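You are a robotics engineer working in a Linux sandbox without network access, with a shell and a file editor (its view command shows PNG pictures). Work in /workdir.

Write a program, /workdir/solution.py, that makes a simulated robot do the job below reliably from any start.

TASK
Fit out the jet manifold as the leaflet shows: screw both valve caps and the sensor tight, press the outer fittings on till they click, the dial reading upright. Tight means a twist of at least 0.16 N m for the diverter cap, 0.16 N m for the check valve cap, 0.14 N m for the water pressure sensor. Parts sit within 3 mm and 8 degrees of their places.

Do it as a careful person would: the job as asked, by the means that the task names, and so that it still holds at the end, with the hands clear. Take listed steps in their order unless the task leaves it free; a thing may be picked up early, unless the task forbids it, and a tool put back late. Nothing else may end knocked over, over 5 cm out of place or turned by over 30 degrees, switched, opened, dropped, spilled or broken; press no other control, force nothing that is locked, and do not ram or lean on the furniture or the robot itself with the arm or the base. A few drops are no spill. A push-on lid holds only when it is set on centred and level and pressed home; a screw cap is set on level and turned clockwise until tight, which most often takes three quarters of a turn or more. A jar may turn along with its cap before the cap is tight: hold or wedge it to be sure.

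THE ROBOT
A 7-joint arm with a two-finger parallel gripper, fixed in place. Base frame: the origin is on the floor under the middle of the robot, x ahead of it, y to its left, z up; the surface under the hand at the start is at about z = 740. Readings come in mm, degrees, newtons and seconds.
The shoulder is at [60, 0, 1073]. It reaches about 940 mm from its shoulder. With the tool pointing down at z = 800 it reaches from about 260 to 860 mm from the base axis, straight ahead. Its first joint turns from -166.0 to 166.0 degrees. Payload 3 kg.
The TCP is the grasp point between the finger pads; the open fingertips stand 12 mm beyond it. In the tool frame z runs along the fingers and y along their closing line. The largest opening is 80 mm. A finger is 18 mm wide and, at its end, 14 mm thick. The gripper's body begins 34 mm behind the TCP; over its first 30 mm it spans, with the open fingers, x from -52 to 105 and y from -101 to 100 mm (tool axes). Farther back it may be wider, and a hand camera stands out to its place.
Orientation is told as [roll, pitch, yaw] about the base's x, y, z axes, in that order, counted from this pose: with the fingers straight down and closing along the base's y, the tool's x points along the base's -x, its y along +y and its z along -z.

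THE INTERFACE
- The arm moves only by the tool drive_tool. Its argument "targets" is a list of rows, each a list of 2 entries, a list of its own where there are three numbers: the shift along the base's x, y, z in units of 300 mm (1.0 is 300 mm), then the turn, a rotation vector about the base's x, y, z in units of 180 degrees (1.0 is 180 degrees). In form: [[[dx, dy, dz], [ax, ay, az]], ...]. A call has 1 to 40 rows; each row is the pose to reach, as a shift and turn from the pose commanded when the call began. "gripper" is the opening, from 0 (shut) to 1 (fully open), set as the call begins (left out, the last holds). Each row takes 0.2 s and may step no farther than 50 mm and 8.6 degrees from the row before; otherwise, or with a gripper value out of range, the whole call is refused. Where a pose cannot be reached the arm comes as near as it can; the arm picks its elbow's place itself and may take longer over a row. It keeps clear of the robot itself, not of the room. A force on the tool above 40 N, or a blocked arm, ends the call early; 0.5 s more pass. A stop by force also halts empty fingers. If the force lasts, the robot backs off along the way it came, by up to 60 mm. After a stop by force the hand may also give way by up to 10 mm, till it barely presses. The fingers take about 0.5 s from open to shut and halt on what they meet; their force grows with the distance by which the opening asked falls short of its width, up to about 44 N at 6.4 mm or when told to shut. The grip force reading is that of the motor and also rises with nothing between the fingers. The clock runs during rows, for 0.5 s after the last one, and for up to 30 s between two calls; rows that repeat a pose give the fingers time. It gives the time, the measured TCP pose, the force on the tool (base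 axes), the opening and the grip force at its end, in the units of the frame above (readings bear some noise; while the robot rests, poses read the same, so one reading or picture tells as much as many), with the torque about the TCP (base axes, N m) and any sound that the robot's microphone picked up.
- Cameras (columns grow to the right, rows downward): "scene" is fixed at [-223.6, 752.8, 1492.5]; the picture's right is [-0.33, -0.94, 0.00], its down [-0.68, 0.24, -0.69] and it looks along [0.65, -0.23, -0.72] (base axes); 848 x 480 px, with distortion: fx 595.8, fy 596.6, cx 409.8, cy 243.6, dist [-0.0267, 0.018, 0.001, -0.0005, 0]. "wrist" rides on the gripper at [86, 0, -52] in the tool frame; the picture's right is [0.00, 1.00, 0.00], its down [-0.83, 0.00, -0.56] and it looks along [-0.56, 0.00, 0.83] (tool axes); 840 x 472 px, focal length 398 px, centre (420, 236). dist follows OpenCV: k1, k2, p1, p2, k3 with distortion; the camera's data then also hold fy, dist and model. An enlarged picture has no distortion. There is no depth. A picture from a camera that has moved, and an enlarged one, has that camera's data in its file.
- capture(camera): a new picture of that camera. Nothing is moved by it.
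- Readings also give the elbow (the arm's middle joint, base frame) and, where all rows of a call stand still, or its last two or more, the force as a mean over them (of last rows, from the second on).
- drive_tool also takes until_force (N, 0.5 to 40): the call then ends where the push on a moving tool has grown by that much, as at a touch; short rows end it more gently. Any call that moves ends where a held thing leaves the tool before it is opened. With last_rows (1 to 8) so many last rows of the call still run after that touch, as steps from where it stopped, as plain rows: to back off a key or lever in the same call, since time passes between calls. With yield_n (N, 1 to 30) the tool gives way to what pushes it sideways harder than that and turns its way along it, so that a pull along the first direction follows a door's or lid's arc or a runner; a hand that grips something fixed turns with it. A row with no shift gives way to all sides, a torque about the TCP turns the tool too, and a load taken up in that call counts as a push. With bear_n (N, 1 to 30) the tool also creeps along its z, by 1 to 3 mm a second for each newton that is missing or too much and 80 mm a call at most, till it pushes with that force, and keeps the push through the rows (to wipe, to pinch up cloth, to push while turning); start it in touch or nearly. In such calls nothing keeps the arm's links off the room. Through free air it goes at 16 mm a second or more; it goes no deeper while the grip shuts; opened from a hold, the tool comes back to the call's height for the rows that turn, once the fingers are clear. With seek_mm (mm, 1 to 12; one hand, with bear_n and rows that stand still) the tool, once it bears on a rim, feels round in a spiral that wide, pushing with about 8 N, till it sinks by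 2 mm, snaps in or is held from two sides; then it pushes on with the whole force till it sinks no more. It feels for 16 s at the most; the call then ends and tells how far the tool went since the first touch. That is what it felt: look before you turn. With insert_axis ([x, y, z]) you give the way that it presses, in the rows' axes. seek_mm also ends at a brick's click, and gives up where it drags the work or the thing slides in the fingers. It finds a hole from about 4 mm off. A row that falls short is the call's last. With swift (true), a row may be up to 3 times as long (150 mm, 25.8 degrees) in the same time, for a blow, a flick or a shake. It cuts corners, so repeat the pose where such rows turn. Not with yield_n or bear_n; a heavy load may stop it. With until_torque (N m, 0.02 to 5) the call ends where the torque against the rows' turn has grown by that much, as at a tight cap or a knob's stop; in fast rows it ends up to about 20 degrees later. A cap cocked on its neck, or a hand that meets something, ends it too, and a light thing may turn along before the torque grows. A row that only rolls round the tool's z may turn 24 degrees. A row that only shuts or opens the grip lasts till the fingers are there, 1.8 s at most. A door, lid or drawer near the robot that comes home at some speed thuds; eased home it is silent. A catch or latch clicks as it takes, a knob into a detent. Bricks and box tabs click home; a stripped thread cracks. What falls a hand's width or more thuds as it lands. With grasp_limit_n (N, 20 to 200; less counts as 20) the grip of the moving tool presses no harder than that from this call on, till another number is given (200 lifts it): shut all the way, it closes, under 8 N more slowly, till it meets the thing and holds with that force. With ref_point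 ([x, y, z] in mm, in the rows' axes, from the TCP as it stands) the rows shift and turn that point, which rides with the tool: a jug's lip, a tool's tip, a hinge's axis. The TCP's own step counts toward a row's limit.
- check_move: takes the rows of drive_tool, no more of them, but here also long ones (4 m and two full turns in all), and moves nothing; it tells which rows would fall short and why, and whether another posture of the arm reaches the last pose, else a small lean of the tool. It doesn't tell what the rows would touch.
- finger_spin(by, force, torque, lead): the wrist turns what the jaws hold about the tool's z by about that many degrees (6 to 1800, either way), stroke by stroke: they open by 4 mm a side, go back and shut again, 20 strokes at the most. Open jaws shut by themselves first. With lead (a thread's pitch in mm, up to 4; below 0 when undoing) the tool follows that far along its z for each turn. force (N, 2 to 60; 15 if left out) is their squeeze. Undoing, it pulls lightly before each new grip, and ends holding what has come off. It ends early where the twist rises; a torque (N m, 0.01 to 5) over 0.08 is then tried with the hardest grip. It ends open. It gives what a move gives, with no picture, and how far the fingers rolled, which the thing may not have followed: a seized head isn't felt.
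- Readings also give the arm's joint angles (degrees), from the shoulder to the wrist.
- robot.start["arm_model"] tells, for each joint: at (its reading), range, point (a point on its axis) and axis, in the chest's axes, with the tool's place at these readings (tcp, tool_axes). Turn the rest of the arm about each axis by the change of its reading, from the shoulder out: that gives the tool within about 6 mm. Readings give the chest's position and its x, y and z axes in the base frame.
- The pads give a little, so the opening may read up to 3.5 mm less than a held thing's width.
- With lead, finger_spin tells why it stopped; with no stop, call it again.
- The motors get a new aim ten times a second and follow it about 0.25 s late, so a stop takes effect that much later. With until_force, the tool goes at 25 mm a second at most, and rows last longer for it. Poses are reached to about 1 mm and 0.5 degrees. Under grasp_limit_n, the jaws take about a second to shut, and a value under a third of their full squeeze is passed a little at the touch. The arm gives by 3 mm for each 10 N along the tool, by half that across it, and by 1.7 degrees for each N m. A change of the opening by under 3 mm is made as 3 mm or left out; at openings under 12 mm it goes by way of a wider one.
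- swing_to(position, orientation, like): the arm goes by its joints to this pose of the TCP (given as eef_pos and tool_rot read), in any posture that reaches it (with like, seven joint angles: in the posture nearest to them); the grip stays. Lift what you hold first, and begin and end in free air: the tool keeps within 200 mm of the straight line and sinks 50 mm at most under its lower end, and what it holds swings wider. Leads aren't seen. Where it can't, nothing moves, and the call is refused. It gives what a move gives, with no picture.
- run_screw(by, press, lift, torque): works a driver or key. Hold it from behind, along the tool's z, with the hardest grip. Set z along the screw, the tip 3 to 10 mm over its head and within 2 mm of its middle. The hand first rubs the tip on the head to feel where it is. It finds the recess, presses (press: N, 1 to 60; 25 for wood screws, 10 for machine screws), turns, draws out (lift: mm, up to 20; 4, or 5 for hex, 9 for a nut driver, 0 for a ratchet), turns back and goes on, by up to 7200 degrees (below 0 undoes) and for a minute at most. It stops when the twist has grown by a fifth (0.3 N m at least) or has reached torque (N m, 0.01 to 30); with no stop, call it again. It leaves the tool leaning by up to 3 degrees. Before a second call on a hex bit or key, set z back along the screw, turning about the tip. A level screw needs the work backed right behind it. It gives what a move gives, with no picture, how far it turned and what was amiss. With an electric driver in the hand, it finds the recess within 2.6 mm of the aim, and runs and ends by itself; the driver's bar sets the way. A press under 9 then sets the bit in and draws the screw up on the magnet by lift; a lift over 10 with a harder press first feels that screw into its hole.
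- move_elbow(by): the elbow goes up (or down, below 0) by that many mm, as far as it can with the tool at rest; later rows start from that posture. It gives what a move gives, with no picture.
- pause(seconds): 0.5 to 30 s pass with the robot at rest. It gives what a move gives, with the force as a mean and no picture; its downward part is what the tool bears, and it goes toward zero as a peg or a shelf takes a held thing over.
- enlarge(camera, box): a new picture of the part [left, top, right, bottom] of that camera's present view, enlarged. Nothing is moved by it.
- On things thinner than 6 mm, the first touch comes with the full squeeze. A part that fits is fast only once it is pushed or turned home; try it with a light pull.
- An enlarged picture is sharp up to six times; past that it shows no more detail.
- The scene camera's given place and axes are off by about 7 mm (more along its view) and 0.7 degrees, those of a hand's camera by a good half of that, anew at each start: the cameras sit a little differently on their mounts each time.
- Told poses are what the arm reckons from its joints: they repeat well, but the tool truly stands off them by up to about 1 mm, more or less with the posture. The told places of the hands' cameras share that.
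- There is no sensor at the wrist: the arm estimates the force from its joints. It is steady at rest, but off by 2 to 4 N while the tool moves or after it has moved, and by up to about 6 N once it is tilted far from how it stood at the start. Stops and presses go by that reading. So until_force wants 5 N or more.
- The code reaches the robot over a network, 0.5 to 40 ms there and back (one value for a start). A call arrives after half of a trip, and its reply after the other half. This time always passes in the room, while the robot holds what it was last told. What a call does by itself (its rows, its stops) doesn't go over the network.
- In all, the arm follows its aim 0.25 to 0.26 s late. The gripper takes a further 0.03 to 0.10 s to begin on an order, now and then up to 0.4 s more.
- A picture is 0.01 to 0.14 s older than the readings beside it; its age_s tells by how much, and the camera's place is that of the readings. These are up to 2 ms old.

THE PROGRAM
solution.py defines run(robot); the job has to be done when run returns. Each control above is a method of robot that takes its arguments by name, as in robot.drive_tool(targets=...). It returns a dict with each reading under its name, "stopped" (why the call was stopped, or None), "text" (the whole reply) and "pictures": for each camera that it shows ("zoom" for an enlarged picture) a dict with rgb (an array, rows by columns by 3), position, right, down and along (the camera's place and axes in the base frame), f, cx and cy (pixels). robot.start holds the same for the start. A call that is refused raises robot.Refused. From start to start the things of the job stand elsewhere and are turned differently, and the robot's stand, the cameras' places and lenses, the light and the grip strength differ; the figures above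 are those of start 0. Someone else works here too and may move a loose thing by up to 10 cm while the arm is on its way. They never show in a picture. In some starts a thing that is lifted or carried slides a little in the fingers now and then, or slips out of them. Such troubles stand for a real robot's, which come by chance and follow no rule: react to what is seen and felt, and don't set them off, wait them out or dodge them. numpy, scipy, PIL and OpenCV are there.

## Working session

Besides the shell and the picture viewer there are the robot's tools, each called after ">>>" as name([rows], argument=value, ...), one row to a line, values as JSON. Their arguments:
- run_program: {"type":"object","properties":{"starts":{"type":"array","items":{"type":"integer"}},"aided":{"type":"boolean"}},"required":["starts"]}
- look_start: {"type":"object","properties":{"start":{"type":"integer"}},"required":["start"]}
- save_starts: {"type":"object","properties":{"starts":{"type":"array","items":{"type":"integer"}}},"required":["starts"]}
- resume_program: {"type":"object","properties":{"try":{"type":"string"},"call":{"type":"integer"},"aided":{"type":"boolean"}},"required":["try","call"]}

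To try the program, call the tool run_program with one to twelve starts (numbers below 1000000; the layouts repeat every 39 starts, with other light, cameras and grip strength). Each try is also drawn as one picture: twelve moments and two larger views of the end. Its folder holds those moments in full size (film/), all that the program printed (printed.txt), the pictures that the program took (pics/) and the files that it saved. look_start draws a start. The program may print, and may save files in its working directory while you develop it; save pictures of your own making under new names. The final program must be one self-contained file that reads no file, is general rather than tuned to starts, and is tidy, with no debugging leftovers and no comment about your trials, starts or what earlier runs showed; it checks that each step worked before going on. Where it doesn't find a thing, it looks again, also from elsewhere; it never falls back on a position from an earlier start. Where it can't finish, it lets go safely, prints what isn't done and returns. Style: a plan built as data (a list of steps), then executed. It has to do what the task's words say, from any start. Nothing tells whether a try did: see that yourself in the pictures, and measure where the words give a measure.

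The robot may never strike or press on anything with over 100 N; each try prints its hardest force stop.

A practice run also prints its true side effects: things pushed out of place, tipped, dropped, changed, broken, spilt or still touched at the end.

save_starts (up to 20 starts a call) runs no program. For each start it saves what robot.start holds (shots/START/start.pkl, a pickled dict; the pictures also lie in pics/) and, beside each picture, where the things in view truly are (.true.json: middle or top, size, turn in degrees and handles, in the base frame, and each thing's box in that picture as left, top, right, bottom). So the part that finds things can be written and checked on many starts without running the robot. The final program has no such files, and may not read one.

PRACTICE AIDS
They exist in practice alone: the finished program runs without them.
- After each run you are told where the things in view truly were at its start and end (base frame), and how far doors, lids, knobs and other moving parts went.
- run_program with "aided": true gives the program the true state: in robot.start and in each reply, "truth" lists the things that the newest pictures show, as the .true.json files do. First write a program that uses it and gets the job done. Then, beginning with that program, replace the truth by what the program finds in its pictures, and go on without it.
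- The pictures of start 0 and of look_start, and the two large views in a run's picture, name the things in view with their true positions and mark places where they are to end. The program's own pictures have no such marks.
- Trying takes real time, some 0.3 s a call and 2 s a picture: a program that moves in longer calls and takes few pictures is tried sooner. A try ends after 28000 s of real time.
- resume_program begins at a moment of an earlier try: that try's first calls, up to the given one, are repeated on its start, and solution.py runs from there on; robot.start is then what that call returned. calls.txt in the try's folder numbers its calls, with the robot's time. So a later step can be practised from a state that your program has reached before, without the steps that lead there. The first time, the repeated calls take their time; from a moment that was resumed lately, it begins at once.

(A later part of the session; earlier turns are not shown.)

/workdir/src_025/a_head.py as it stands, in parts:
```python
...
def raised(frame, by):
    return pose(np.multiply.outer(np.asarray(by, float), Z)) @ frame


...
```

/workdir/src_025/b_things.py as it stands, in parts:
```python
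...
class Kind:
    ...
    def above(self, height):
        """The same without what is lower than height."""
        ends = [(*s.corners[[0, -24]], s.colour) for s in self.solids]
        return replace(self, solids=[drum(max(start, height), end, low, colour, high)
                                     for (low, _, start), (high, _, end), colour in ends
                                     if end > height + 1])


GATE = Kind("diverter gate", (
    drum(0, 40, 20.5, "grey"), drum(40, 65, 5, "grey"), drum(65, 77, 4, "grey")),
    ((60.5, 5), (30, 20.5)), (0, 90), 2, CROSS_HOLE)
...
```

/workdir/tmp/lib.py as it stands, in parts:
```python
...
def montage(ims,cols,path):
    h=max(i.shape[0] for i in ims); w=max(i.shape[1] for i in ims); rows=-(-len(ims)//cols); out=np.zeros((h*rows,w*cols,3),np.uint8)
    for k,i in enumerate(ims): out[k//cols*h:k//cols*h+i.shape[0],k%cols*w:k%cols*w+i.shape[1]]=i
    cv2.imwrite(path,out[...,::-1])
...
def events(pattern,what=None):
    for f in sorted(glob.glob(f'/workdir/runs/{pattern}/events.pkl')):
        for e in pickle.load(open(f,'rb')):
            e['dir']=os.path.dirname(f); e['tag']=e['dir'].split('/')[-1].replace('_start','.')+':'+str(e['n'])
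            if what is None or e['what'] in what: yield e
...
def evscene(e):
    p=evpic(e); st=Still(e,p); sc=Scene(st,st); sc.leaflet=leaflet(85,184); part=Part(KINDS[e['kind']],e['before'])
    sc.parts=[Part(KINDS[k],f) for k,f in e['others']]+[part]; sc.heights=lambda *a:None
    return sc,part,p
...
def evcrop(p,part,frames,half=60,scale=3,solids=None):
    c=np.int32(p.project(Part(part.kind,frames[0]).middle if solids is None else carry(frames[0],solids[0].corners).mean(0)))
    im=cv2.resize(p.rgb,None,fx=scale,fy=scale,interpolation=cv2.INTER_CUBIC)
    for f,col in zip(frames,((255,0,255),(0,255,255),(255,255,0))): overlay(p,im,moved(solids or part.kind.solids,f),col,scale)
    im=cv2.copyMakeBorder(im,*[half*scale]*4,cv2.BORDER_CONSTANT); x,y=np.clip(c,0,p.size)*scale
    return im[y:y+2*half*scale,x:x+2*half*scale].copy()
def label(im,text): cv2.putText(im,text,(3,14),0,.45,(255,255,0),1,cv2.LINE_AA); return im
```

>>> run_program(starts=[73,40,41,43,45,46,47,49,50], aided=true)

```text
start 73: the program ran to its end; ended at 1447 s after 864 calls; force stops 0; side effects: jm dome on the floor; picture: runs/027_start73/film.png
truly, at the start (base frame, mm): diverter gate middle [377.0, 125.0, 778.0], turned 141.0 degrees; stem gland middle [662.0, 186.0, 751.0], turned -96.0 degrees; check valve poppet middle [498.0, 177.0, 763.0], turned 81.0 degrees; coil spring middle [587.0, 218.0, 759.0], turned -98.0 degrees; diverter cap middle [528.0, -40.0, 748.0], turned -165.0 degrees; valve handwheel middle [783.0, 158.0, 752.0], turned 68.0 degrees; check valve cap middle [567.0, 84.0, 755.0], turned -24.0 degrees; hose barb middle [523.0, -150.0, 751.0], turned -4.0 degrees; hose barb middle [717.0, -335.0, 751.0], turned -150.0 degrees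; hose barb middle [733.0, -169.0, 751.0], turned -124.0 degrees; blanking stopper middle [452.0, -140.0, 752.0], turned 122.0 degrees; pressure gauge middle [798.0, 54.0, 760.0], turned -58.0 degrees; water pressure sensor middle [793.0, -259.0, 755.0], turned 174.0 degrees; drain cap middle [459.0, 108.0, 750.0], turned 3.0 degrees
truly, at the end (base frame, mm): stem gland middle [665.0, 86.0, 811.0], turned 84.0 degrees; check valve poppet middle [665.0, 22.0, 801.0], turned 52.0 degrees; coil spring middle [664.0, 21.0, 803.0], turned -82.0 degrees; diverter cap middle [665.0, 86.0, 808.0], turned 16.0 degrees; valve handwheel middle [665.0, 86.0, 836.0], turned 90.0 degrees; hose barb middle [523.0, -150.0, 751.0], turned -4.0 degrees; hose barb middle [392.0, -270.0, 751.0], turned 58.0 degrees; hose barb middle [733.0, -169.0, 751.0], turned -124.0 degrees; blanking stopper middle [452.0, -140.0, 752.0], turned 122.0 degrees; pressure gauge middle [823.0, 47.0, 761.0], turned -105.0 degrees; water pressure sensor middle [793.0, -259.0, 755.0], turned 174.0 degrees; drain cap middle [459.0, 108.0, 750.0], turned 3.0 degrees; gauge stand middle [787.0, -72.0, 748.0], turned -90.0 degrees; manifold leaflet middle [944.0, 17.0, 873.0], turned -90.0 degrees; small capacitor middle [545.0, -347.0, 772.0], turned -90.0 degrees; capacitor boot middle [535.0, -410.0, 751.0], turned -90.0 degrees
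truly, parts that move: bench grinder switch turns from -7 (shut) to 7 (open) degrees: -7 at the start, -7 to -7 on the way, -7 at the end
valve handwheel: dropped on purpose
valve handwheel: the valve handwheel is not where it was
check valve cap: dropped on purpose
check valve cap: dropped on purpose
check valve cap: the check valve cap is not to be seen
check valve cap: the check valve cap is not to be seen
check valve cap: the check valve cap is not to be seen
check valve cap: the check valve cap is not to be seen
check valve cap: the check valve cap is not to be seen
check valve cap: the check valve cap is not to be seen
check valve cap: the check valve cap is not to be seen
gave up on the check valve cap; not done: check valve cap, hose barb, hose barb, blanking stopper, hose barb, pressure gauge, water pressure sensor, drain cap
fitted 6 cpu 350

start 40: the program ran to its end; ended at 1361 s after 794 calls; force stops 0; side effects: none; picture: runs/027_start40/film.png
truly, at the start (base frame, mm): diverter gate middle [619.0, 344.0, 778.0], turned -37.0 degrees; stem gland middle [563.0, 160.0, 751.0], turned -141.0 degrees; check valve poppet middle [509.0, 242.0, 763.0], turned 62.0 degrees; coil spring middle [787.0, 408.0, 759.0], turned 58.0 degrees; diverter cap middle [423.0, 37.0, 748.0], turned 48.0 degrees; valve handwheel middle [759.0, 343.0, 752.0], turned -74.0 degrees; check valve cap middle [774.0, 264.0, 755.0], turned -28.0 degrees; hose barb middle [615.0, -70.0, 751.0], turned 82.0 degrees; hose barb middle [642.0, -14.0, 751.0], turned -103.0 degrees; hose barb middle [544.0, 374.0, 751.0], turned 42.0 degrees; blanking stopper middle [509.0, 83.0, 752.0], turned -77.0 degrees; pressure gauge middle [773.0, -43.0, 760.0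], turned -54.0 degrees; water pressure sensor middle [685.0, -120.0, 755.0], turned 39.0 degrees; drain cap middle [562.0, 26.0, 750.0], turned -114.0 degrees; small capacitor middle [545.0, -197.0, 772.0], turned -90.0 degrees; capacitor boot middle [535.0, -260.0, 751.0], turned -90.0 degrees
truly, at the end (base frame, mm): stem gland middle [665.0, 237.0, 811.0], turned 173.0 degrees; diverter cap middle [665.0, 236.0, 808.0], turned 96.0 degrees; valve handwheel middle [665.0, 237.0, 836.0], turned 180.0 degrees; check valve cap middle [665.0, 172.0, 815.0], turned -161.0 degrees; hose barb middle [665.0, 26.0, 824.0], turned 149.0 degrees; hose barb middle [665.0, 128.0, 824.0], turned -89.0 degrees; hose barb middle [665.0, 94.0, 824.0], turned -150.0 degrees; blanking stopper middle [665.0, 60.0, 816.0], turned -90.0 degrees; pressure gauge middle [717.0, 111.0, 806.0], turned -91.0 degrees; water pressure sensor middle [615.0, 77.0, 811.0], turned 158.0 degrees; drain cap middle [615.0, 26.0, 796.0], turned -46.0 degrees; gauge stand middle [787.0, 78.0, 748.0], turned -90.0 degrees; small capacitor middle [545.0, -197.0, 772.0], turned -90.0 degrees; capacitor boot middle [535.0, -260.0, 751.0], turned -90.0 degrees; manifold leaflet middle [944.0, 152.0, 873.0], turned -91.0 degrees; water slinger middle [535.0, -322.0, 745.0], turned -90.0 degrees
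truly, parts that move: bench grinder switch turns from -7 (shut) to 7 (open) degrees: -7 at the start, -7 to -7 on the way, -7 at the end; bench grinder wheels turns from 0 (shut) to 180 (open) degrees: 0 at the start, 0 to 0 on the way, 0 at the end
diverter gate: the diverter gate is not where it was
blanking stopper: dropped on purpose
water pressure sensor: the arm has no clear way
drain cap: dropped on purpose
fitted 14 cpu 163

start 41: the program ran to its end; ended at 1365 s after 752 calls; force stops 0; side effects: none; picture: runs/027_start41/film.png
truly, at the start (base frame, mm): diverter gate middle [375.0, 672.0, 778.0], turned -152.0 degrees; stem gland middle [230.0, 529.0, 751.0], turned -79.0 degrees; check valve poppet middle [281.0, 401.0, 763.0], turned 24.0 degrees; coil spring middle [441.0, 434.0, 759.0], turned -168.0 degrees; diverter cap middle [451.0, 196.0, 748.0], turned -45.0 degrees; valve handwheel middle [504.0, 363.0, 752.0], turned -91.0 degrees; check valve cap middle [169.0, 398.0, 755.0], turned -44.0 degrees; hose barb middle [382.0, 480.0, 751.0], turned -108.0 degrees; hose barb middle [466.0, 693.0, 751.0], turned 87.0 degrees; hose barb middle [553.0, 257.0, 751.0], turned -69.0 degrees; blanking stopper middle [437.0, 340.0, 752.0], turned 42.0 degrees; pressure gauge middle [580.0, 574.0, 760.0], turned 27.0 degrees; water pressure sensor middle [672.0, 340.0, 755.0], turned -52.0 degrees; drain cap middle [611.0, 369.0, 750.0], turned 160.0 degrees; gauge stand middle [647.0, 536.0, 748.0], turned -42.0 degrees
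truly, at the end (base frame, mm): stem gland middle [445.0, 566.0, 811.0], turned -5.0 degrees; diverter cap middle [445.0, 566.0, 808.0], turned 19.0 degrees; check valve cap middle [490.0, 521.0, 815.0], turned -130.0 degrees; hose barb middle [545.0, 466.0, 824.0], turned -104.0 degrees; hose barb middle [593.0, 418.0, 824.0], turned 75.0 degrees; hose barb middle [521.0, 490.0, 824.0], turned -106.0 degrees; blanking stopper middle [569.0, 442.0, 816.0], turned 136.0 degrees; pressure gauge middle [570.0, 515.0, 806.0], turned -45.0 degrees; water pressure sensor middle [522.0, 419.0, 811.0], turned -119.0 degrees; drain cap middle [558.0, 383.0, 796.0], turned 115.0 degrees; gauge stand middle [647.0, 536.0, 748.0], turned -42.0 degrees; small capacitor middle [666.0, 175.0, 772.0], turned -45.0 degrees; manifold leaflet middle [671.0, 716.0, 873.0], turned -43.0 degrees
hose barb: dropped on purpose
blanking stopper: dropped on purpose
fitted 14 cpu 158

start 43: the program ran to its end; ended at 1751 s after 953 calls; force stops 0; side effects: none; picture: runs/027_start43/film.png
truly, at the start (base frame, mm): diverter gate middle [434.0, 111.0, 778.0], turned 113.0 degrees; stem gland middle [543.0, 114.0, 751.0], turned -123.0 degrees; check valve poppet middle [746.0, 253.0, 763.0], turned 94.0 degrees; coil spring middle [781.0, 162.0, 759.0], turned -18.0 degrees; diverter cap middle [631.0, -160.0, 748.0], turned -125.0 degrees; valve handwheel middle [804.0, 231.0, 752.0], turned 4.0 degrees; check valve cap middle [422.0, 222.0, 755.0], turned 122.0 degrees; hose barb middle [601.0, 296.0, 751.0], turned 145.0 degrees; hose barb middle [500.0, -96.0, 751.0], turned -4.0 degrees; hose barb middle [547.0, 234.0, 751.0], turned 95.0 degrees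; blanking stopper middle [739.0, -136.0, 752.0], turned -63.0 degrees; pressure gauge middle [531.0, 29.0, 760.0], turned -163.0 degrees; water pressure sensor middle [718.0, -196.0, 755.0], turned -99.0 degrees; drain cap middle [809.0, -216.0, 750.0], turned -98.0 degrees
truly, at the end (base frame, mm): stem gland middle [665.0, 137.0, 811.0], turned -124.0 degrees; diverter cap middle [665.0, 136.0, 808.0], turned 162.0 degrees; valve handwheel middle [665.0, 136.0, 836.0], turned 1.0 degrees; check valve cap middle [665.0, 72.0, 815.0], turned 33.0 degrees; hose barb middle [665.0, 28.0, 824.0], turned -90.0 degrees; hose barb middle [665.0, -6.0, 824.0], turned -152.0 degrees; hose barb middle [665.0, -74.0, 824.0], turned 149.0 degrees; blanking stopper middle [665.0, -40.0, 816.0], turned -150.0 degrees; pressure gauge middle [717.0, 11.0, 806.0], turned -93.0 degrees; water pressure sensor middle [615.0, -23.0, 811.0], turned -137.0 degrees; drain cap middle [615.0, -74.0, 796.0], turned -69.0 degrees; gauge stand middle [787.0, -22.0, 748.0], turned -90.0 degrees; small capacitor middle [545.0, -297.0, 772.0], turned -90.0 degrees; manifold leaflet middle [944.0, 68.0, 873.0], turned -90.0 degrees
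truly, parts that move: bench grinder wheels turns from 0 (shut) to 180 (open) degrees: 0 at the start, 0 to 0 on the way, 0 at the end
diverter gate: dropped on purpose
diverter gate: dropped on purpose
diverter gate: dropped on purpose
diverter gate: dropped on purpose
diverter gate: the diverter gate is not where it was
fitted 14 cpu 339

start 45: the program ran to its end; ended at 1301 s after 780 calls; force stops 0; side effects: none; picture: runs/027_start45/film.png
truly, at the start (base frame, mm): diverter gate middle [668.0, 383.0, 778.0], turned -34.0 degrees; stem gland middle [506.0, 164.0, 751.0], turned 40.0 degrees; check valve poppet middle [490.0, 415.0, 763.0], turned 158.0 degrees; coil spring middle [422.0, 183.0, 759.0], turned 148.0 degrees; diverter cap middle [711.0, 26.0, 748.0], turned 106.0 degrees; valve handwheel middle [786.0, 433.0, 752.0], turned 146.0 degrees; check valve cap middle [565.0, 376.0, 755.0], turned -34.0 degrees; hose barb middle [547.0, -1.0, 751.0], turned 141.0 degrees; hose barb middle [710.0, -79.0, 751.0], turned 177.0 degrees; hose barb middle [549.0, 91.0, 751.0], turned -75.0 degrees; blanking stopper middle [502.0, -87.0, 752.0], turned -96.0 degrees; pressure gauge middle [744.0, 225.0, 760.0], turned 97.0 degrees; water pressure sensor middle [784.0, 333.0, 755.0], turned 86.0 degrees; drain cap middle [582.0, 273.0, 750.0], turned 168.0 degrees; small capacitor middle [545.0, -147.0, 772.0], turned -90.0 degrees; capacitor boot middle [535.0, -210.0, 751.0], turned -90.0 degrees
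truly, at the end (base frame, mm): diverter gate middle [816.0, 399.0, 760.0], turned 96.0 degrees; stem gland middle [665.0, 286.0, 771.0], turned 104.0 degrees; check valve poppet middle [490.0, 415.0, 763.0], turned 158.0 degrees; coil spring middle [422.0, 183.0, 759.0], turned 148.0 degrees; diverter cap middle [711.0, 26.0, 748.0], turned 106.0 degrees; valve handwheel middle [786.0, 436.0, 752.0], turned 150.0 degrees; check valve cap middle [565.0, 376.0, 755.0], turned -34.0 degrees; hose barb middle [547.0, -1.0, 751.0], turned 141.0 degrees; hose barb middle [710.0, -79.0, 751.0], turned 177.0 degrees; hose barb middle [549.0, 91.0, 751.0], turned -75.0 degrees; blanking stopper middle [502.0, -87.0, 752.0], turned -96.0 degrees; pressure gauge middle [744.0, 225.0, 760.0], turned 97.0 degrees; water pressure sensor middle [373.0, 323.0, 755.0], turned -136.0 degrees; drain cap middle [582.0, 273.0, 750.0], turned 168.0 degrees; gauge stand middle [787.0, 128.0, 748.0], turned -90.0 degrees; manifold leaflet middle [944.0, 218.0, 873.0], turned -90.0 degrees
diverter gate: dropped on purpose
diverter gate: the diverter gate is not seen to be home
diverter gate: the diverter gate is not seen to be home
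diverter gate: the diverter gate is not seen to be home
diverter gate: the diverter gate is not seen to be home
stem gland: the arm fell short
stem gland: the stem gland is not to be seen
stem gland: the stem gland is not to be seen
stem gland: the stem gland is not to be seen
stem gland: the stem gland is not to be seen
stem gland: the stem gland is not to be seen
stem gland: the stem gland is not to be seen
stem gland: the stem gland is not to be seen
stem gland: the stem gland is not to be seen
gave up on the stem gland; not done: stem gland, diverter cap, valve handwheel, check valve poppet, coil spring, check valve cap, hose barb, hose barb, blanking stopper, hose barb, pressure gauge, water pressure sensor, drain cap
fitted 1 cpu 419

start 46: the program ran to its end; ended at 1831 s after 1031 calls; force stops 0; side effects: none; picture: runs/027_start46/film.png
truly, at the start (base frame, mm): diverter gate middle [584.0, -127.0, 778.0], turned -144.0 degrees; stem gland middle [647.0, 161.0, 751.0], turned -15.0 degrees; check valve poppet middle [574.0, 122.0, 763.0], turned -73.0 degrees; coil spring middle [839.0, 139.0, 759.0], turned 118.0 degrees; diverter cap middle [506.0, -292.0, 748.0], turned -9.0 degrees; valve handwheel middle [749.0, 119.0, 752.0], turned -125.0 degrees; check valve cap middle [827.0, 13.0, 755.0], turned -141.0 degrees; hose barb middle [776.0, 220.0, 751.0], turned -7.0 degrees; hose barb middle [575.0, -228.0, 751.0], turned -175.0 degrees; hose barb middle [769.0, -211.0, 751.0], turned 104.0 degrees; blanking stopper middle [459.0, 110.0, 752.0], turned -80.0 degrees; pressure gauge middle [802.0, -122.0, 760.0], turned -40.0 degrees; water pressure sensor middle [737.0, -337.0, 755.0], turned 27.0 degrees; drain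 cap middle [625.0, -25.0, 750.0], turned -163.0 degrees; small capacitor middle [595.0, -397.0, 772.0], turned -90.0 degrees; capacitor boot middle [585.0, -460.0, 751.0], turned -90.0 degrees
truly, at the end (base frame, mm): stem gland middle [716.0, 36.0, 811.0], turned 2.0 degrees; diverter cap middle [715.0, 36.0, 808.0], turned 91.0 degrees; valve handwheel middle [716.0, 36.0, 836.0], turned 44.0 degrees; check valve cap middle [715.0, -28.0, 815.0], turned -17.0 degrees; hose barb middle [715.0, -174.0, 824.0], turned 149.0 degrees; hose barb middle [715.0, -106.0, 824.0], turned -150.0 degrees; hose barb middle [715.0, -72.0, 824.0], turned -150.0 degrees; blanking stopper middle [715.0, -140.0, 816.0], turned -150.0 degrees; pressure gauge middle [767.0, -89.0, 806.0], turned -90.0 degrees; water pressure sensor middle [665.0, -123.0, 811.0], turned -128.0 degrees; drain cap middle [665.0, -174.0, 796.0], turned -133.0 degrees; gauge stand middle [837.0, -122.0, 748.0], turned -90.0 degrees; small capacitor middle [595.0, -397.0, 772.0], turned -90.0 degrees; capacitor boot middle [585.0, -460.0, 751.0], turned -90.0 degrees; manifold leaflet middle [994.0, -32.0, 873.0], turned -90.0 degrees; water slinger middle [585.0, -522.0, 745.0], turned -90.0 degrees
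truly, parts that move: bench grinder wheels turns from 0 (shut) to 180 (open) degrees: 0 at the start, 0 to 0 on the way, 0 at the end
diverter cap: dropped on purpose
valve handwheel: dropped on purpose
valve handwheel: dropped on purpose
valve handwheel: dropped on purpose
valve handwheel: the valve handwheel is not seen to be home
fitted 14 cpu 291

start 47: the program ran to its end; ended at 1620 s after 942 calls; force stops 0; side effects: none; picture: runs/027_start47/film.png
truly, at the start (base frame, mm): diverter gate middle [383.0, 158.0, 778.0], turned -148.0 degrees; stem gland middle [654.0, 234.0, 751.0], turned 53.0 degrees; check valve poppet middle [527.0, 235.0, 763.0], turned 11.0 degrees; coil spring middle [783.0, 21.0, 759.0], turned 158.0 degrees; diverter cap middle [650.0, -181.0, 748.0], turned -134.0 degrees; valve handwheel middle [570.0, 13.0, 752.0], turned -80.0 degrees; check valve cap middle [558.0, 144.0, 755.0], turned -123.0 degrees; hose barb middle [433.0, 31.0, 751.0], turned 65.0 degrees; hose barb middle [448.0, -143.0, 751.0], turned 74.0 degrees; hose barb middle [539.0, -257.0, 751.0], turned -132.0 degrees; blanking stopper middle [421.0, -67.0, 752.0], turned 84.0 degrees; pressure gauge middle [803.0, 155.0, 760.0], turned -32.0 degrees; water pressure sensor middle [531.0, -99.0, 755.0], turned -149.0 degrees; drain cap middle [750.0, -291.0, 750.0], turned 112.0 degrees
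truly, at the end (base frame, mm): stem gland middle [665.0, 86.0, 811.0], turned 173.0 degrees; diverter cap middle [665.0, 86.0, 808.0], turned -72.0 degrees; check valve cap middle [665.0, 22.0, 815.0], turned -122.0 degrees; hose barb middle [665.0, -22.0, 824.0], turned 152.0 degrees; hose barb middle [665.0, -56.0, 824.0], turned -27.0 degrees; hose barb middle [665.0, -124.0, 824.0], turned -31.0 degrees; blanking stopper middle [665.0, -90.0, 816.0], turned -150.0 degrees; pressure gauge middle [717.0, -39.0, 806.0], turned -91.0 degrees; water pressure sensor middle [615.0, -73.0, 811.0], turned -122.0 degrees; drain cap middle [615.0, -124.0, 796.0], turned -143.0 degrees; gauge stand middle [787.0, -72.0, 748.0], turned -90.0 degrees; small capacitor middle [545.0, -347.0, 772.0], turned -90.0 degrees; capacitor boot middle [535.0, -410.0, 751.0], turned -90.0 degrees; manifold leaflet middle [944.0, 18.0, 873.0], turned -90.0 degrees; water slinger middle [535.0, -472.0, 745.0], turned -90.0 degrees; brass shaft sleeve middle [583.0, -539.0, 746.0], turned -90.0 degrees
truly, parts that move: bench grinder switch turns from -7 (shut) to 7 (open) degrees: -7 at the start, -7 to -7 on the way, -7 at the end
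hose barb: the hose barb did not click
hose barb: dropped on purpose
hose barb: dropped on purpose
blanking stopper: dropped on purpose
blanking stopper: dropped on purpose
fitted 14 cpu 218

start 49: the program ran to its end; ended at 1566 s after 881 calls; force stops 0; side effects: none; picture: runs/027_start49/film.png
truly, at the start (base frame, mm): diverter gate middle [478.0, 171.0, 778.0], turned -119.0 degrees; stem gland middle [597.0, 200.0, 751.0], turned 64.0 degrees; check valve poppet middle [574.0, 275.0, 763.0], turned -145.0 degrees; coil spring middle [612.0, 326.0, 759.0], turned -141.0 degrees; diverter cap middle [639.0, -43.0, 748.0], turned 34.0 degrees; valve handwheel middle [846.0, 281.0, 752.0], turned -47.0 degrees; check valve cap middle [470.0, 27.0, 755.0], turned 168.0 degrees; hose barb middle [712.0, 346.0, 751.0], turned -21.0 degrees; hose barb middle [516.0, 353.0, 751.0], turned -46.0 degrees; hose barb middle [854.0, -85.0, 751.0], turned 26.0 degrees; blanking stopper middle [727.0, -23.0, 752.0], turned 65.0 degrees; pressure gauge middle [792.0, 358.0, 760.0], turned -159.0 degrees; water pressure sensor middle [498.0, -113.0, 755.0], turned -13.0 degrees; drain cap middle [776.0, -99.0, 750.0], turned 101.0 degrees; small capacitor middle [595.0, -197.0, 772.0], turned -90.0 degrees; capacitor boot middle [585.0, -260.0, 751.0], turned -90.0 degrees
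truly, at the end (base frame, mm): stem gland middle [715.0, 236.0, 811.0], turned -53.0 degrees; diverter cap middle [715.0, 236.0, 808.0], turned 38.0 degrees; valve handwheel middle [716.0, 236.0, 836.0], turned 134.0 degrees; check valve cap middle [715.0, 172.0, 815.0], turned -132.0 degrees; hose barb middle [715.0, 26.0, 824.0], turned -150.0 degrees; hose barb middle [715.0, 128.0, 824.0], turned 30.0 degrees; hose barb middle [715.0, 94.0, 824.0], turned 165.0 degrees; blanking stopper middle [715.0, 60.0, 816.0], turned 89.0 degrees; pressure gauge middle [767.0, 111.0, 806.0], turned -90.0 degrees; water pressure sensor middle [665.0, 77.0, 811.0], turned 158.0 degrees; drain cap middle [665.0, 26.0, 796.0], turned -139.0 degrees; gauge stand middle [837.0, 78.0, 748.0], turned -90.0 degrees; small capacitor middle [595.0, -197.0, 772.0], turned -90.0 degrees; capacitor boot middle [585.0, -260.0, 751.0], turned -90.0 degrees; manifold leaflet middle [994.0, 168.0, 873.0], turned -90.0 degrees; water slinger middle [585.0, -322.0, 745.0], turned -90.0 degrees
diverter gate: found no way to take the blanking stopper
diverter gate: dropped on purpose
stem gland: dropped on purpose
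coil spring: dropped on purpose
hose barb: dropped on purpose
fitted 14 cpu 252

start 50: the program ran to its end; ended at 1563 s after 882 calls; force stops 0; side effects: none; picture: runs/027_start50/film.png
truly, at the start (base frame, mm): diverter gate middle [495.0, 92.0, 778.0], turned -165.0 degrees; stem gland middle [674.0, 121.0, 751.0], turned -106.0 degrees; check valve poppet middle [577.0, 60.0, 763.0], turned -100.0 degrees; coil spring middle [555.0, -56.0, 759.0], turned -157.0 degrees; diverter cap middle [699.0, -243.0, 748.0], turned -28.0 degrees; valve handwheel middle [697.0, 187.0, 752.0], turned 90.0 degrees; check valve cap middle [454.0, -84.0, 755.0], turned 131.0 degrees; hose barb middle [686.0, -329.0, 751.0], turned 35.0 degrees; hose barb middle [580.0, -325.0, 751.0], turned -76.0 degrees; hose barb middle [440.0, -190.0, 751.0], turned 39.0 degrees; blanking stopper middle [801.0, -233.0, 752.0], turned 135.0 degrees; pressure gauge middle [794.0, -83.0, 763.0], turned -91.0 degrees; water pressure sensor middle [542.0, -202.0, 755.0], turned 174.0 degrees; drain cap middle [506.0, 16.0, 750.0], turned 110.0 degrees; small capacitor middle [545.0, -397.0, 772.0], turned -90.0 degrees; capacitor boot middle [535.0, -460.0, 751.0], turned -90.0 degrees
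truly, at the end (base frame, mm): stem gland middle [665.0, 36.0, 811.0], turned 156.0 degrees; diverter cap middle [665.0, 36.0, 808.0], turned 4.0 degrees; valve handwheel middle [665.0, 36.0, 836.0], turned 135.0 degrees; check valve cap middle [665.0, -28.0, 815.0], turned 88.0 degrees; hose barb middle [665.0, -106.0, 824.0], turned -149.0 degrees; hose barb middle [665.0, -174.0, 824.0], turned -150.0 degrees; hose barb middle [665.0, -72.0, 824.0], turned -151.0 degrees; blanking stopper middle [665.0, -140.0, 816.0], turned -149.0 degrees; pressure gauge middle [717.0, -89.0, 806.0], turned -90.0 degrees; water pressure sensor middle [615.0, -123.0, 811.0], turned -137.0 degrees; drain cap middle [615.0, -174.0, 796.0], turned -10.0 degrees; gauge stand middle [794.0, -119.0, 748.0], turned -91.0 degrees; manifold leaflet middle [948.0, -70.0, 873.0], turned -90.0 degrees
coil spring: dropped on purpose
blanking stopper: dropped on purpose
blanking stopper: dropped on purpose
blanking stopper: dropped on purpose
fitted 14 cpu 212
```

```bash
cd /workdir; grep -n "r gate\|DROP\|MISHAP" runs/027_start45/log.txt | cut -c1-175 | sed -n 1,32p; cat > tmp/v33.py <<'E'
exec(open('/workdir/tmp/lib.py').read())
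ims=[]
for pat,kind,n in (('027_start45','diverter gate',6),('025_start30','diverter gate',2),('027_start43','diverter gate',4)):
  for e in list(events(pat,('inspect',)))[:n]:
    if e['kind']!=kind: continue
    sc,part,p=evscene(e); ims.append(label(evcrop(p,part,[raised(e['after'],0)],70,2,solids=GATE.above(50).solids),e['tag']))
montage(ims,4,'/workdir/tmp/m.png')
E
python3 tmp/v33.py
```

```text
12:53 96s p14 choose diverter gate [2.2]
13:57 105s p15 look r gate at(-97.3 2.8 21.7) h0 moved(0.1 0.3 0.0)(0.0 0.0 0.0) err(-0.2 0.6 0.6) tilt 0/0 spin 3 0.54 0.44
14:61 109s p16 reach r gate at(-97.4 3.1 21.5) h0  err(0.0 0.9 0.4) tilt 0/0 spin 3 0.58 0.31
15:62 110s p16 shut r gate at(-97.4 3.1 21.5) h0  err(0.0 0.9 0.4) tilt 0/0 spin 0 10.20 10.00
16:66 116s p16 DROP diverter gate [ -3.   4. 171.]
17:67 117s p16 MISHAP dropped on purpose
19:72 121s p17 hover r gate at(-3.9 3.7 140.8) h0 moved(-0.1 -0.0 -0.1)(-0.0 0.4 0.0) err(-10.4 -11.8 47.6) tilt 0/0 spin 3 OFF 0.28
21:76 127s p18 hover r gate at(0.1 -180.0 51.6) h0 moved(-0.1 -0.0 -0.1)(0.0 0.6 -0.0) err(-141.4 -118.7 -40.1) tilt 0/0 spin -83 OFF 0.25
22:78 131s p18 down r gate at(0.3 -180.1 19.2) h1  err(-142.8 -118.4 -71.4) tilt 0/0 spin -83 OFF -2.48
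23:87 142s p19 inspect r gate at(0.0 -0.1 41.7) h6  err(6.3 16.2 -52.3) tilt 0/0 spin -53 OFF 0.00 0.31 0.46
24:108 166s p26 stock 14 r gate(0.0 -0.1 41.7)err(3.6 19.6 -51.4) tilt 0/0 spin -53 OFF
25:111 180s p27 inspect r gate at(0.0 0.0 42.0) h6  err(-8.5 19.5 -50.6) tilt 0/0 spin -53 OFF 0.26 0.25 -0.13
26:114 183s p28 inspect r gate at(0.0 0.0 74.6) h6  err(-17.0 13.0 -16.9) tilt 0/0 spin -53 OFF 32.87 0.29 0.47
27:114 183s p28 MISHAP the diverter gate is not seen to be home
28:122 192s p29 inspect r gate at(0.0 -0.0 41.8) h6  err(6.2 16.1 -52.3) tilt 0/0 spin -53 OFF 0.06 0.32 0.46
29:143 215s p36 stock 14 r gate(0.0 -0.0 41.8)err(3.9 19.8 -51.2) tilt 0/0 spin -53 OFF
31:152 238s p39 inspect r gate at(0.0 -0.0 41.7) h6  err(-8.9 19.5 -50.9) tilt 0/0 spin -53 OFF -0.06 0.25 -0.15
32:155 240s p40 inspect r gate at(-0.0 -0.0 41.6) h6  err(-12.1 18.6 -50.5) tilt 0/0 spin -53 OFF -0.07 0.26 -0.04
33:155 240s p40 MISHAP the diverter gate is not seen to be home
34:163 248s p41 inspect r gate at(-0.0 0.0 41.6) h6  err(6.3 16.3 -52.4) tilt 0/0 spin -53 OFF -0.11 0.32 0.47
36:208 312s p56 stock 14 r gate(-0.0 0.0 41.6)err(0.3 19.4 -51.7) tilt 0/0 spin -53 OFF
37:211 330s p57 inspect r gate at(0.0 0.0 41.6) h6  err(-3.5 19.7 -51.4) tilt 0/0 spin -53 OFF -0.06 0.23 -0.11
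38:214 335s p58 inspect r gate at(-0.0 -0.0 86.9) h6  err(-20.1 3.6 -4.1) tilt 0/0 spin -53 OFF 45.22 0.27 0.42
39:214 335s p58 MISHAP the diverter gate is not seen to be home
40:222 344s p59 inspect r gate at(-0.0 -0.0 41.7) h6  err(6.2 16.4 -52.3) tilt 0/0 spin -53 OFF -0.01 0.34 0.41
42:267 410s p74 stock 14 r gate(-0.0 -0.0 41.7)err(0.1 19.6 -51.5) tilt 0/0 spin -53 OFF
43:270 429s p75 inspect r gate at(0.0 -0.0 41.6) h6  err(-3.4 19.7 -51.5) tilt 0/0 spin -53 OFF -0.08 0.20 -0.18
44:273 432s p76 inspect r gate at(0.0 -0.0 41.5) h6  err(-1.7 19.5 -51.8) tilt 0/0 spin -53 OFF -0.21 0.23 -0.03
45:273 432s p76 MISHAP the diverter gate is not seen to be home
46:281 438s p77 inspect r gate at(0.0 -0.0 41.7) h6  err(6.1 16.3 -52.3) tilt 0/0 spin -53 OFF -0.02 0.33 0.43
48:326 507s p92 stock 14 r gate(0.0 -0.0 41.7)err(0.2 19.5 -51.6) tilt 0/0 spin -53 OFF
49:329 528s p93 inspect r gate at(0.1 -0.1 41.7) h6  err(5.8 16.2 -52.4) tilt 0/0 spin -53 OFF -0.03 0.32 0.46
```

View /workdir/tmp/m.png

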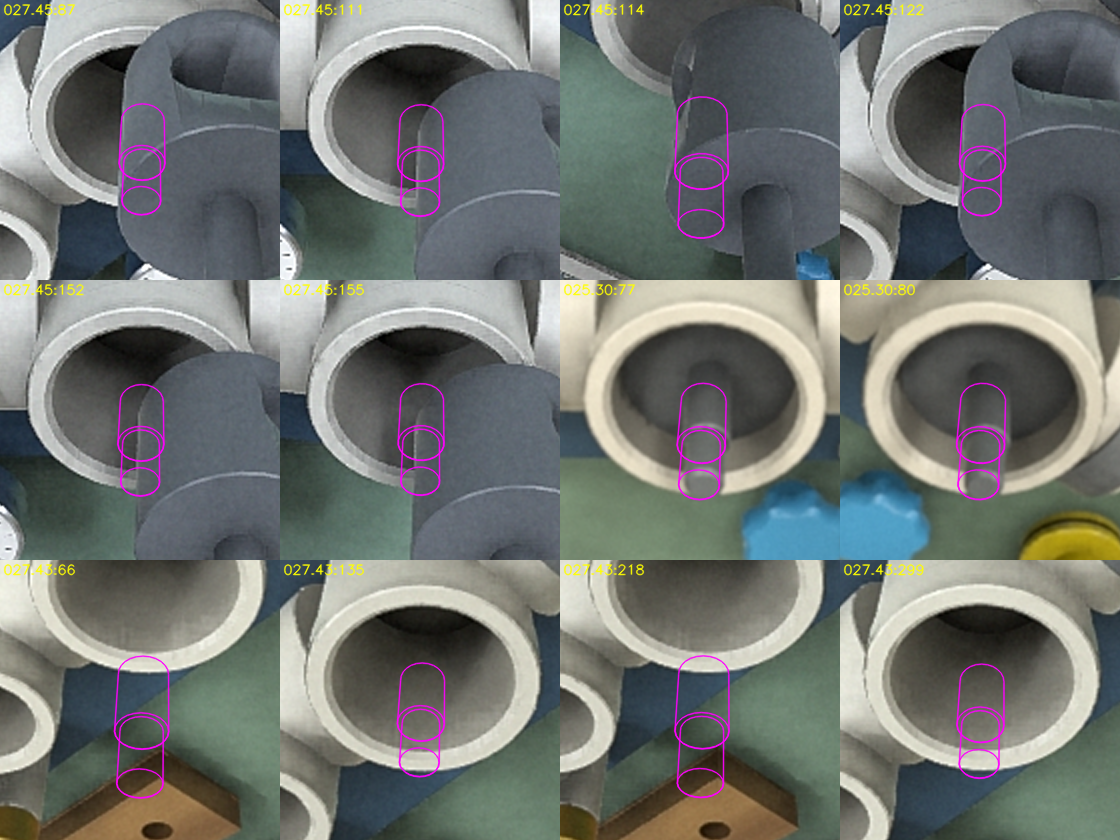

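```bash
cd /workdir && for p in "40:no clear way" "43:not where" "46:not seen" "47:did not click" "49:no way to take" "73:not where"; do s=${p%%:*}; echo "== $s"; grep -B5 -A1 "MISHAP.*${p#*:}" runs/027_start$s/log.txt | grep -v " slid " | cut -c1-200 | head -8; done
```

```text
== 40
584 988s p98 hover sensor at(159.0 -50.0 101.8) h41 moved(0.2 0.0 0.4)(-0.0 -0.6 0.0) err(0.5 0.4 -0.7) tilt 1/1 0.65
585 989s p98 entry sensor at(158.2 -50.0 88.3) h41  err(0.5 -0.2 -0.1) tilt 2/0
586 990s p98 touch sensor at(160.0 -48.8 80.4) h41  err(1.0 0.4 -0.4) tilt 1/0 51.50 52.00 0.00
589 993s p98 stroke 130 80 4.1
590 994s p98 hub [False, True] [157. -55. 132.] [159. -50. 128.] [ 67.  34. -45. 142.  36. -15.  19.] [  8.  20.  -0. 125.  -0.  35. -32.]
590 994s p98 MISHAP the arm has no clear way
595 999s p98 hub [True, True] [157. -55. 150.] [146. -63. 163.] [ 71.  33. -50. 142.  37. -13.  17.] [ 12.  13.  -2. 130.  -8.  34.  62.]
== 43
320 547s p74 stock 14 r gate(134.7 -307.2 20.5)err(-0.0 0.6 0.6) tilt 90/89
326 565s p76 examine r gate at(134.2 -307.3 20.5) h24  err(-0.3 0.1 0.4) tilt 90/90 0.44 0.41 0.66
326 565s p76 choose diverter gate [12.1]
326 565s p76 detours [7.6]
330 586s p77 look r gate at(182.4 -283.8 20.6) h45 moved(-38.0 0.6 -37.7)(125.7 0.4 -126.8) err(-26.1 -1.0 -25.2) tilt 90/90 OFF 0.30 0.22
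330 586s p77 MISHAP the diverter gate is not where it was
338 596s p78 inspect r gate at(-0.0 -0.0 41.5) h6  err(56.6 -336.7 33.7) tilt 90/0 OFF TILT -0.16 0.23 -0.71
== 46
504 898s p106 entry dwheel at(0.2 -0.4 116.3) h35  err(-0.7 0.1 0.6) tilt 1/0 spin -11
505 901s p106 touch dwheel at(-0.3 0.6 100.5) h35  err(-0.5 0.5 0.8) tilt 1/0 spin -11 85.24 84.00 0.00
510 906s p106 pressed 12.5 83.7 [-4.  2. 25.] 0
518 916s p107 inspect dwheel at(0.0 0.0 100.2) h6  err(-0.5 -0.2 1.1) tilt 0/0 spin -0 0.97 0.49 0.50
521 919s p108 inspect dwheel at(-0.0 0.0 99.7) h6  err(-0.3 -0.6 0.6) tilt 0/0 spin -0 0.48 0.47 0.50
521 919s p108 MISHAP the valve handwheel is not seen to be home
529 929s p109 inspect dwheel at(-0.0 0.2 99.9) h6  err(-0.5 0.2 0.8) tilt 0/0 spin -1 0.64 0.47 0.48
== 47
306 620s p46 replan 13.998
311 625s p47 hover e barb at(141.9 -0.2 108.2) h52 moved(0.0 -0.0 0.0)(-0.0 0.2 -0.0) err(10.1 0.2 -2.5) tilt 9/0 spin -3 OFF 0.38
312 626s p47 entry e barb at(141.6 -0.4 99.7) h52  err(9.9 0.9 -3.5) tilt 9/0 spin -3 OFF
313 628s p47 touch e barb at(142.2 0.7 84.9) h52  err(11.2 0.4 -3.1) tilt 10/0 spin -2 OFF 61.26 58.00 0.00
324 638s p47 MISHAP the hose barb did not click
== 49
33 44s p11 stock 14
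33 44s p11 ahead blanking stopper
37 79s p12 look topper at(259.4 11.1 12.2) h24 moved(1.5 -0.6 -0.7)(2.9 -0.0 6.8) err(-0.8 -0.4 0.6) tilt 90/90 0.44 0.41
41 89s p13 look topper at(258.5 11.8 12.2) h12 moved(0.0 -1.2 0.1)(-1.6 -1.5 -10.4) err(0.0 0.4 0.2) tilt 90/90 0.46 0.26
45 97s p14 look topper at(258.1 11.7 12.2) h10 moved(-0.3 -0.2 0.0)(-0.6 -0.6 -6.3) err(0.2 0.7 0.2) tilt 90/91 0.42 0.32
45 97s p14 MISHAP found no way to take the blanking stopper
45 97s p14 ahead blanking stopper
== 73
262 526s p50 hover dwheel at(99.9 -190.4 49.2) h54 moved(0.1 -0.0 0.2)(0.0 -0.0 -0.0) err(1.2 -0.3 -0.3) tilt 102/101 0.62
264 530s p50 down dwheel at(100.0 -190.3 18.5) h54  err(1.0 -0.4 -0.1) tilt 102/101 -0.45
267 533s p50 choose valve handwheel [3.6]
273 541s p51 look dwheel at(110.8 -190.2 18.0) h45 moved(5.1 -0.1 5.1)(-5.2 -0.0 5.2) err(-0.3 0.1 4.0) tilt 56/90 OFF TILT 0.34 0.40
277 545s p52 look dwheel at(111.5 -189.8 18.0) h45 moved(0.5 -0.5 0.5)(-2.0 -0.1 2.0) err(-0.7 0.1 3.6) tilt 56/90 OFF TILT 0.31 0.37
277 545s p52 MISHAP the valve handwheel is not where it was
285 555s p53 inspect dwheel at(-0.1 -0.0 98.3) h6  err(60.2 -217.6 73.8) tilt 56/0 OFF TILT -0.90 0.26 -0.83
```

```bash
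cd /workdir && cat src/d_picture.py src/f_locate.py; python3 -m pyflakes --version; python3 -m pycodestyle --version
```

```text
# ---------------------------------------------------------------- pictures

# A colour is one or two shades. A shade: its hue (red less green, blue less green) and its log
# brightness beside the table's, then how far these spread along the hue, across it, in brightness.
CONTRAST = np.float32((.025, .025, .25))       # changes of a shade that make an equally plain edge
GLARE = (.001, -.008, .60, .008, .007, .22)
COLOURS = {
    "table": [(-.051, -.040, -.10, .008, .006, .35)],
    "navy": [(-.066, .053, -.40, .015, .009, .27)],
    "wood": [(.090, -.105, -.05, .018, .011, .30)],
    "white": [(.004, -.028, .05, .010, .007, .40), GLARE],
    "cream": [(.006, -.036, .25, .009, .008, .28), GLARE],
    "grey": [(-.014, .003, -.08, .006, .006, .12), (-.026, -.011, -.55, .010, .007, .20)],
    "black": [(-.007, -.001, -.68, .007, .007, .17), (-.028, -.020, -1.2, .016, .008, .22)],
    "chrome": [(-.008, -.006, .10, .008, .008, .30), GLARE],
    "wire": [(-.025, -.025, -.20, .030, .022, .90)],
    "brass": [(.060, -.185, -.45, .035, .022, .40)],
    "yellow": [(.039, -.310, -.05, .055, .012, .35)],
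    "orange": [(.185, -.205, -.15, .050, .022, .33)],
    "red": [(.345, .018, -.35, .065, .014, .35)],
    "green": [(-.250, -.163, -.45, .055, .010, .28)],
    "sky": [(-.160, .095, .10, .025, .010, .25)],
}


def likeness(shades, colour):
    """From 0 to 1, how well shades go with a colour; wire also has to look finely striped."""
    nearest = np.inf
    for red, blue, light, along, across, spread in COLOURS[colour]:
        c, s = unit(np.array([red, blue]))
        off = (shades[..., :3] - np.float32([red, blue, light])) @ np.float32(
            [[c / along, -s / across, 0], [s / along, c / across, 0], [0, 0, 1 / spread]])
        nearest = np.minimum(nearest, np.einsum("...i,...i", off, off))
    striped = np.clip(shades[..., 3] / .14 - .5, 0, 1) if colour == "wire" else 1
    return striped / (1 + np.square(nearest / 9))


def table_colour(rgb):
    """The table's colour in a picture, or None where too little of the table shows."""
    pixels = cv2.blur(rgb, (3, 3)).reshape(-1, 3)[::7] + 1.
    hue = np.log(pixels[:, ::2] / pixels[:, 1:2])
    green = ((hue.sum(1) < -.14) & (hue < [-.04, .02]).all(1) & (hue > [-.45, -.35]).all(1)
             & (pixels[:, 1] > 50))
    if green.any():
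        green &= (abs(hue - np.median(hue[green], 0)) < .05).all(1)
    return np.median(pixels[green], 0) if green.mean() > .03 else None


def shades_of(rgb, table):
    """Each pixel's hue, its log brightness beside that of the table near it, and its stripes."""
    scaled = cv2.GaussianBlur(np.float32(rgb * ([.84, 1, .88] / table)), (0, 0), .6)
    glare = (rgb > (225, 248, 205)).all(2)
    scaled[glare] = scaled[glare, 1:2]
    total = scaled.sum(2) + .3
    light, disc = np.log(total / 3), cv2.getStructuringElement(cv2.MORPH_ELLIPSE, (9, 9))
    stripes = sum(cv2.morphologyEx(light, way, disc) for way in (cv2.MORPH_TOPHAT, cv2.MORPH_BLACKHAT))
    for way in (cv2.MORPH_CLOSE, cv2.MORPH_OPEN):
        stripes = cv2.morphologyEx(stripes, way, disc)
    shades = np.dstack([(scaled[..., 0] - scaled[..., 1]) / total,
                        (scaled[..., 2] - scaled[..., 1]) / total, light, stripes])
    green = np.float32(likeness(shades[::8, ::8], "table") > .6)
    near, weight = (cv2.GaussianBlur(layer, (0, 0), 6) for layer in (light[::8, ::8] * green, green))
    shades[..., 2] -= cv2.resize(near / (weight + .03), rgb.shape[1::-1])
    return shades


class Picture:
    """A picture without distortion, its colours told against the table's."""

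    def __init__(self, data, table):
        self.told = pose(data["position"], np.stack([data["right"], data["down"], data["along"]], 1))
        self.focal, self.centre = data["f"], np.array([data["cx"], data["cy"]]) - .5
        rgb = data["rgb"]
        if "dist" in data:
            lens = np.array([[self.focal, 0, self.centre[0]], [0, self.focal, self.centre[1]], Z])
            real = lens.copy()
            real[1, 1] = data["fy"]
            rgb = cv2.undistort(rgb, real, np.array(data["dist"]), None, lens)
        self.size = np.array(rgb.shape[1::-1])
        self.table = table_colour(rgb)
        if self.table is None:
            self.table = table
        self.shades = shades_of(rgb, self.table)
        self.camera = self.told
        self.open = np.ones(rgb.shape[:2], np.uint8)     # where the hand is not in the way

    def project(self, points, camera=None):
        camera = self.camera if camera is None else camera
        local = (points - camera[:3, 3]) @ camera[:3, :3]
        return self.centre + self.focal * local[..., :2] / np.maximum(local[..., 2:], 10)

    def outline(self, corners):
        """Pixels that span a convex thing, as far as it lies before the camera."""
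        depths = (corners - self.camera[:3, 3]) @ self.camera[:3, 2:3] - 11
        seen = depths[:, 0] > 0
        near, far = corners[seen, None], corners[~seen]
        cuts = near + (far - near) * depths[seen, None] / (depths[seen, None] - depths[~seen])
        return self.project(np.vstack([corners[seen], cuts.reshape(-1, 3)]))

    def distance(self, points):
        return np.linalg.norm(points - self.camera[:3, 3], axis=-1)

    def shows(self, pixels):
        cells = np.int32(np.clip(pixels + .5, 0, self.size - 1))
        inside = ((pixels >= 0) & (pixels <= self.size - 1)).all(-1)
        return inside & (self.open[cells[..., 1], cells[..., 0]] > 0)

    def sample(self, pixels):
        """Shades at pixels (n, m, 2)."""
        return cv2.remap(self.shades, np.float32(pixels), None, cv2.INTER_LINEAR,
                         borderMode=cv2.BORDER_REPLICATE)

    def grain(self, blur):
        """For each pixel the way that an edge runs there, as a vector at twice its angle."""
        x, y = (cv2.Sobel(self.shades[..., :3] / CONTRAST, -1, *way) / 8 for way in ((1, 0), (0, 1)))
        field = np.dstack([(x * x - y * y).sum(2), 2 * (x * y).sum(2)])
        field *= self.open[..., None] / (np.linalg.norm(field, axis=2, keepdims=True) + .05)
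        return cv2.GaussianBlur(field, (0, 0), blur)


def fill(canvas, pixels, value):
    if len(pixels):
        hull = cv2.convexHull(np.int32(pixels * 16 + .5))
        cv2.fillConvexPoly(canvas, hull, value, cv2.LINE_8, 4)


# ---------------------------------------------------------------- finding the manifold

# The edges of its bores: x, y, height, radius.
BORES = ((0, 0, 70.8, 20.85), (64, 0, 70.8, 14.87), *((x, 0, 70.8, 9.82) for x in PORTS))
TABLE_HEIGHT = 740


def descend(cost, start, steps, rounds=7):
    """A low point of cost near start, by steps along each axis that halve as they fail."""
    best, steps = np.array(start, float), np.diag(np.array(steps, float))
    lowest = cost(best)
    for _ in range(rounds):
        for _ in range(12):
            before = lowest
            for step in steps:
                for trial in (best + step, best - step):
                    value = cost(trial)
                    if value < lowest:
                        best, lowest = trial, value
                        break
            if lowest == before:
                break
        steps /= 2
    return best, lowest


def sight_manifold(picture):
    """The manifold's rough pose in the base frame, and how well the picture shows it there."""
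    shrink, middle = 4, pose([88, 0, 0])
    layers = {"table": block((-78, 254), (-96, 96), (0, 0), None).corners, "navy": PLATE.corners,
              "white": np.vstack([s.corners[::3] for s in PIPE])}
    like = {colour: cv2.resize(likeness(picture.shades, colour), None, fx=1 / shrink,
                               fy=1 / shrink, interpolation=cv2.INTER_AREA) for colour in layers}

    def placed(guess):
        return pose([*guess[:2], TABLE_HEIGHT], about(Z, guess[2])) @ inverse(middle)

    def cost(guess):
        labels, frame = np.zeros(like["navy"].shape, np.uint8), placed(guess)
        for label, corners in enumerate(layers.values(), 1):
            pixels = picture.project(carry(frame, corners), picture.told)
            fill(labels, (pixels + .5) / shrink - .5, label)
        return -picture.shows(pixels).mean() * np.prod([
            cv2.mean(like[colour], np.uint8(labels == label))[0]
            for label, colour in enumerate(layers, 1)])

    places = grid(range(-1000, 1000, 25), range(-1000, 1000, 25), [TABLE_HEIGHT + 8])
    pixels = picture.project(places, picture.told)
    keep = picture.shows(pixels) & (abs(np.hypot(*places.T[:2]) - 675) < 325)
    if not keep.any():
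        return None, 0
    near = np.prod([cv2.GaussianBlur(like[colour], (0, 0), blur * 1000 / max(
        picture.told[2, 3] - TABLE_HEIGHT, 500)) for colour, blur in zip(layers, (8, 4, 2.5))], 0)
    columns, rows = np.int32(pixels[keep] / shrink).T
    guesses = [(*place[:2], heading_of(place) - 90 + off) for off in range(-60, 61, 12)
               for place in places[keep][np.argsort(-near[rows, columns])[:400]]]
    best, lowest = descend(cost, min(guesses, key=cost), (12, 12, 4), 4)
    return placed(best), -lowest


def bores_in(picture, bores, reach):
    """How far from where they should be, within reach (mm), some bores are seen; how clearly."""
    inner, outer = (picture.project(np.vstack([circle(radius + off, height, 40) + [x, y, 0]
                                               for x, y, height, radius in bores]))
                    for off in (-.7, .7))
    step = reach * picture.focal / picture.distance(np.mean(bores, 0)[:3]) / 24
    shift = np.zeros(2)
    for count in (24, 4, 4):
        shifts = shift + grid(*[range(-count, count + 1)] * 2) * step
        dark, light = (picture.sample(ring + shifts[:, None])[..., 2] for ring in (inner, outer))
        contrast = np.clip(light - dark, -.1, .4).mean(1)
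        shift, step = shifts[contrast.argmax()], step / 3.5
    return shift, contrast.max() * picture.shows(outer).all()


def calibrate(pictures, frame):
    """From the bores in several pictures of the hand's camera: the manifold's pose, how that
    camera sits off its told place, and the misfit in pixels."""
    def unpack(values):
        return (frame @ pose(values[6:9], about(Z, values[9])),
                pose(values[:3], turn(values[3:6])))

    def misfit(values):
        manifold, mount = unpack(values)
        return np.concatenate([
            *(picture.project(carry(manifold, [bore[:3]])[0], picture.told @ mount) - pixel
              for picture, bore, pixel in seen),
            values[:3] / 20, values[3:6] / 2, values[8:9] * 2])

    values = np.zeros(10)
    for reach in (25, 6, 2, 1):
        manifold, mount = unpack(values)
        seen = []
        for picture in pictures:
            picture.camera = inverse(manifold) @ picture.told @ mount
            for bores in [BORES] if reach > 10 else [[bore] for bore in BORES]:
                shift, contrast = bores_in(picture, bores, reach)
                seen += [(picture, bore, picture.project(np.array(bore[:3])) + shift)
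                         for bore in bores if contrast > .05]
        if len(seen) < 12:
            return frame, pose(), np.inf
        fit = least_squares(misfit, values, loss="soft_l1", f_scale=.5, x_scale="jac")
        values = fit.x
    return *unpack(values), np.percentile(abs(fit.fun[:-7]), 80)




def sight_leaflet(pictures):
    """Where the leaflet's foot is and how it is turned, from the edges of its white margin."""
    rim = np.array([*((x, 0, 0) for x in range(-210, 211, 10)),
                    *((x, z * .69, z) for x in (-212.5, 212.5) for z in range(5, 100, 5))])
    outward = np.where(rim[:, 2:] > 0, np.sign(rim) * X, -Y)
    inward = np.where(rim[:, 2:] > 0, -outward, (0, .6, .8))
    greens = [likeness(picture.shades, "table") for picture in pictures]

    def contrast(guesses):
        frames = pose(guesses * (1, 1, 0), about(Z, guesses[:, 2]))
        total = 0
        for picture, green in zip(pictures, greens):
            pixels = [picture.project(carry(frames, rim + way * 4)) for way in (outward, inward)]
            outer, inner = (cv2.remap(green, np.float32(p), None, cv2.INTER_LINEAR) for p in pixels)
            total += ((outer - inner) * picture.shows(pixels[0]) * picture.shows(pixels[1])).mean(1)
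        return total / len(pictures)

    guesses = grid(range(0, 181, 6), range(145, 211, 4), np.arange(-6, 6.1, 1.5))
    near = guesses[contrast(guesses).argmax()] + grid(range(-6, 7), range(-5, 6), (-1, -.5, 0, .5, 1))
    scores = contrast(near)
    return near[scores > .95 * scores.max()].mean(0), scores.max()
python3.13: No module named pyflakes
python3.13: No module named pycodestyle
```

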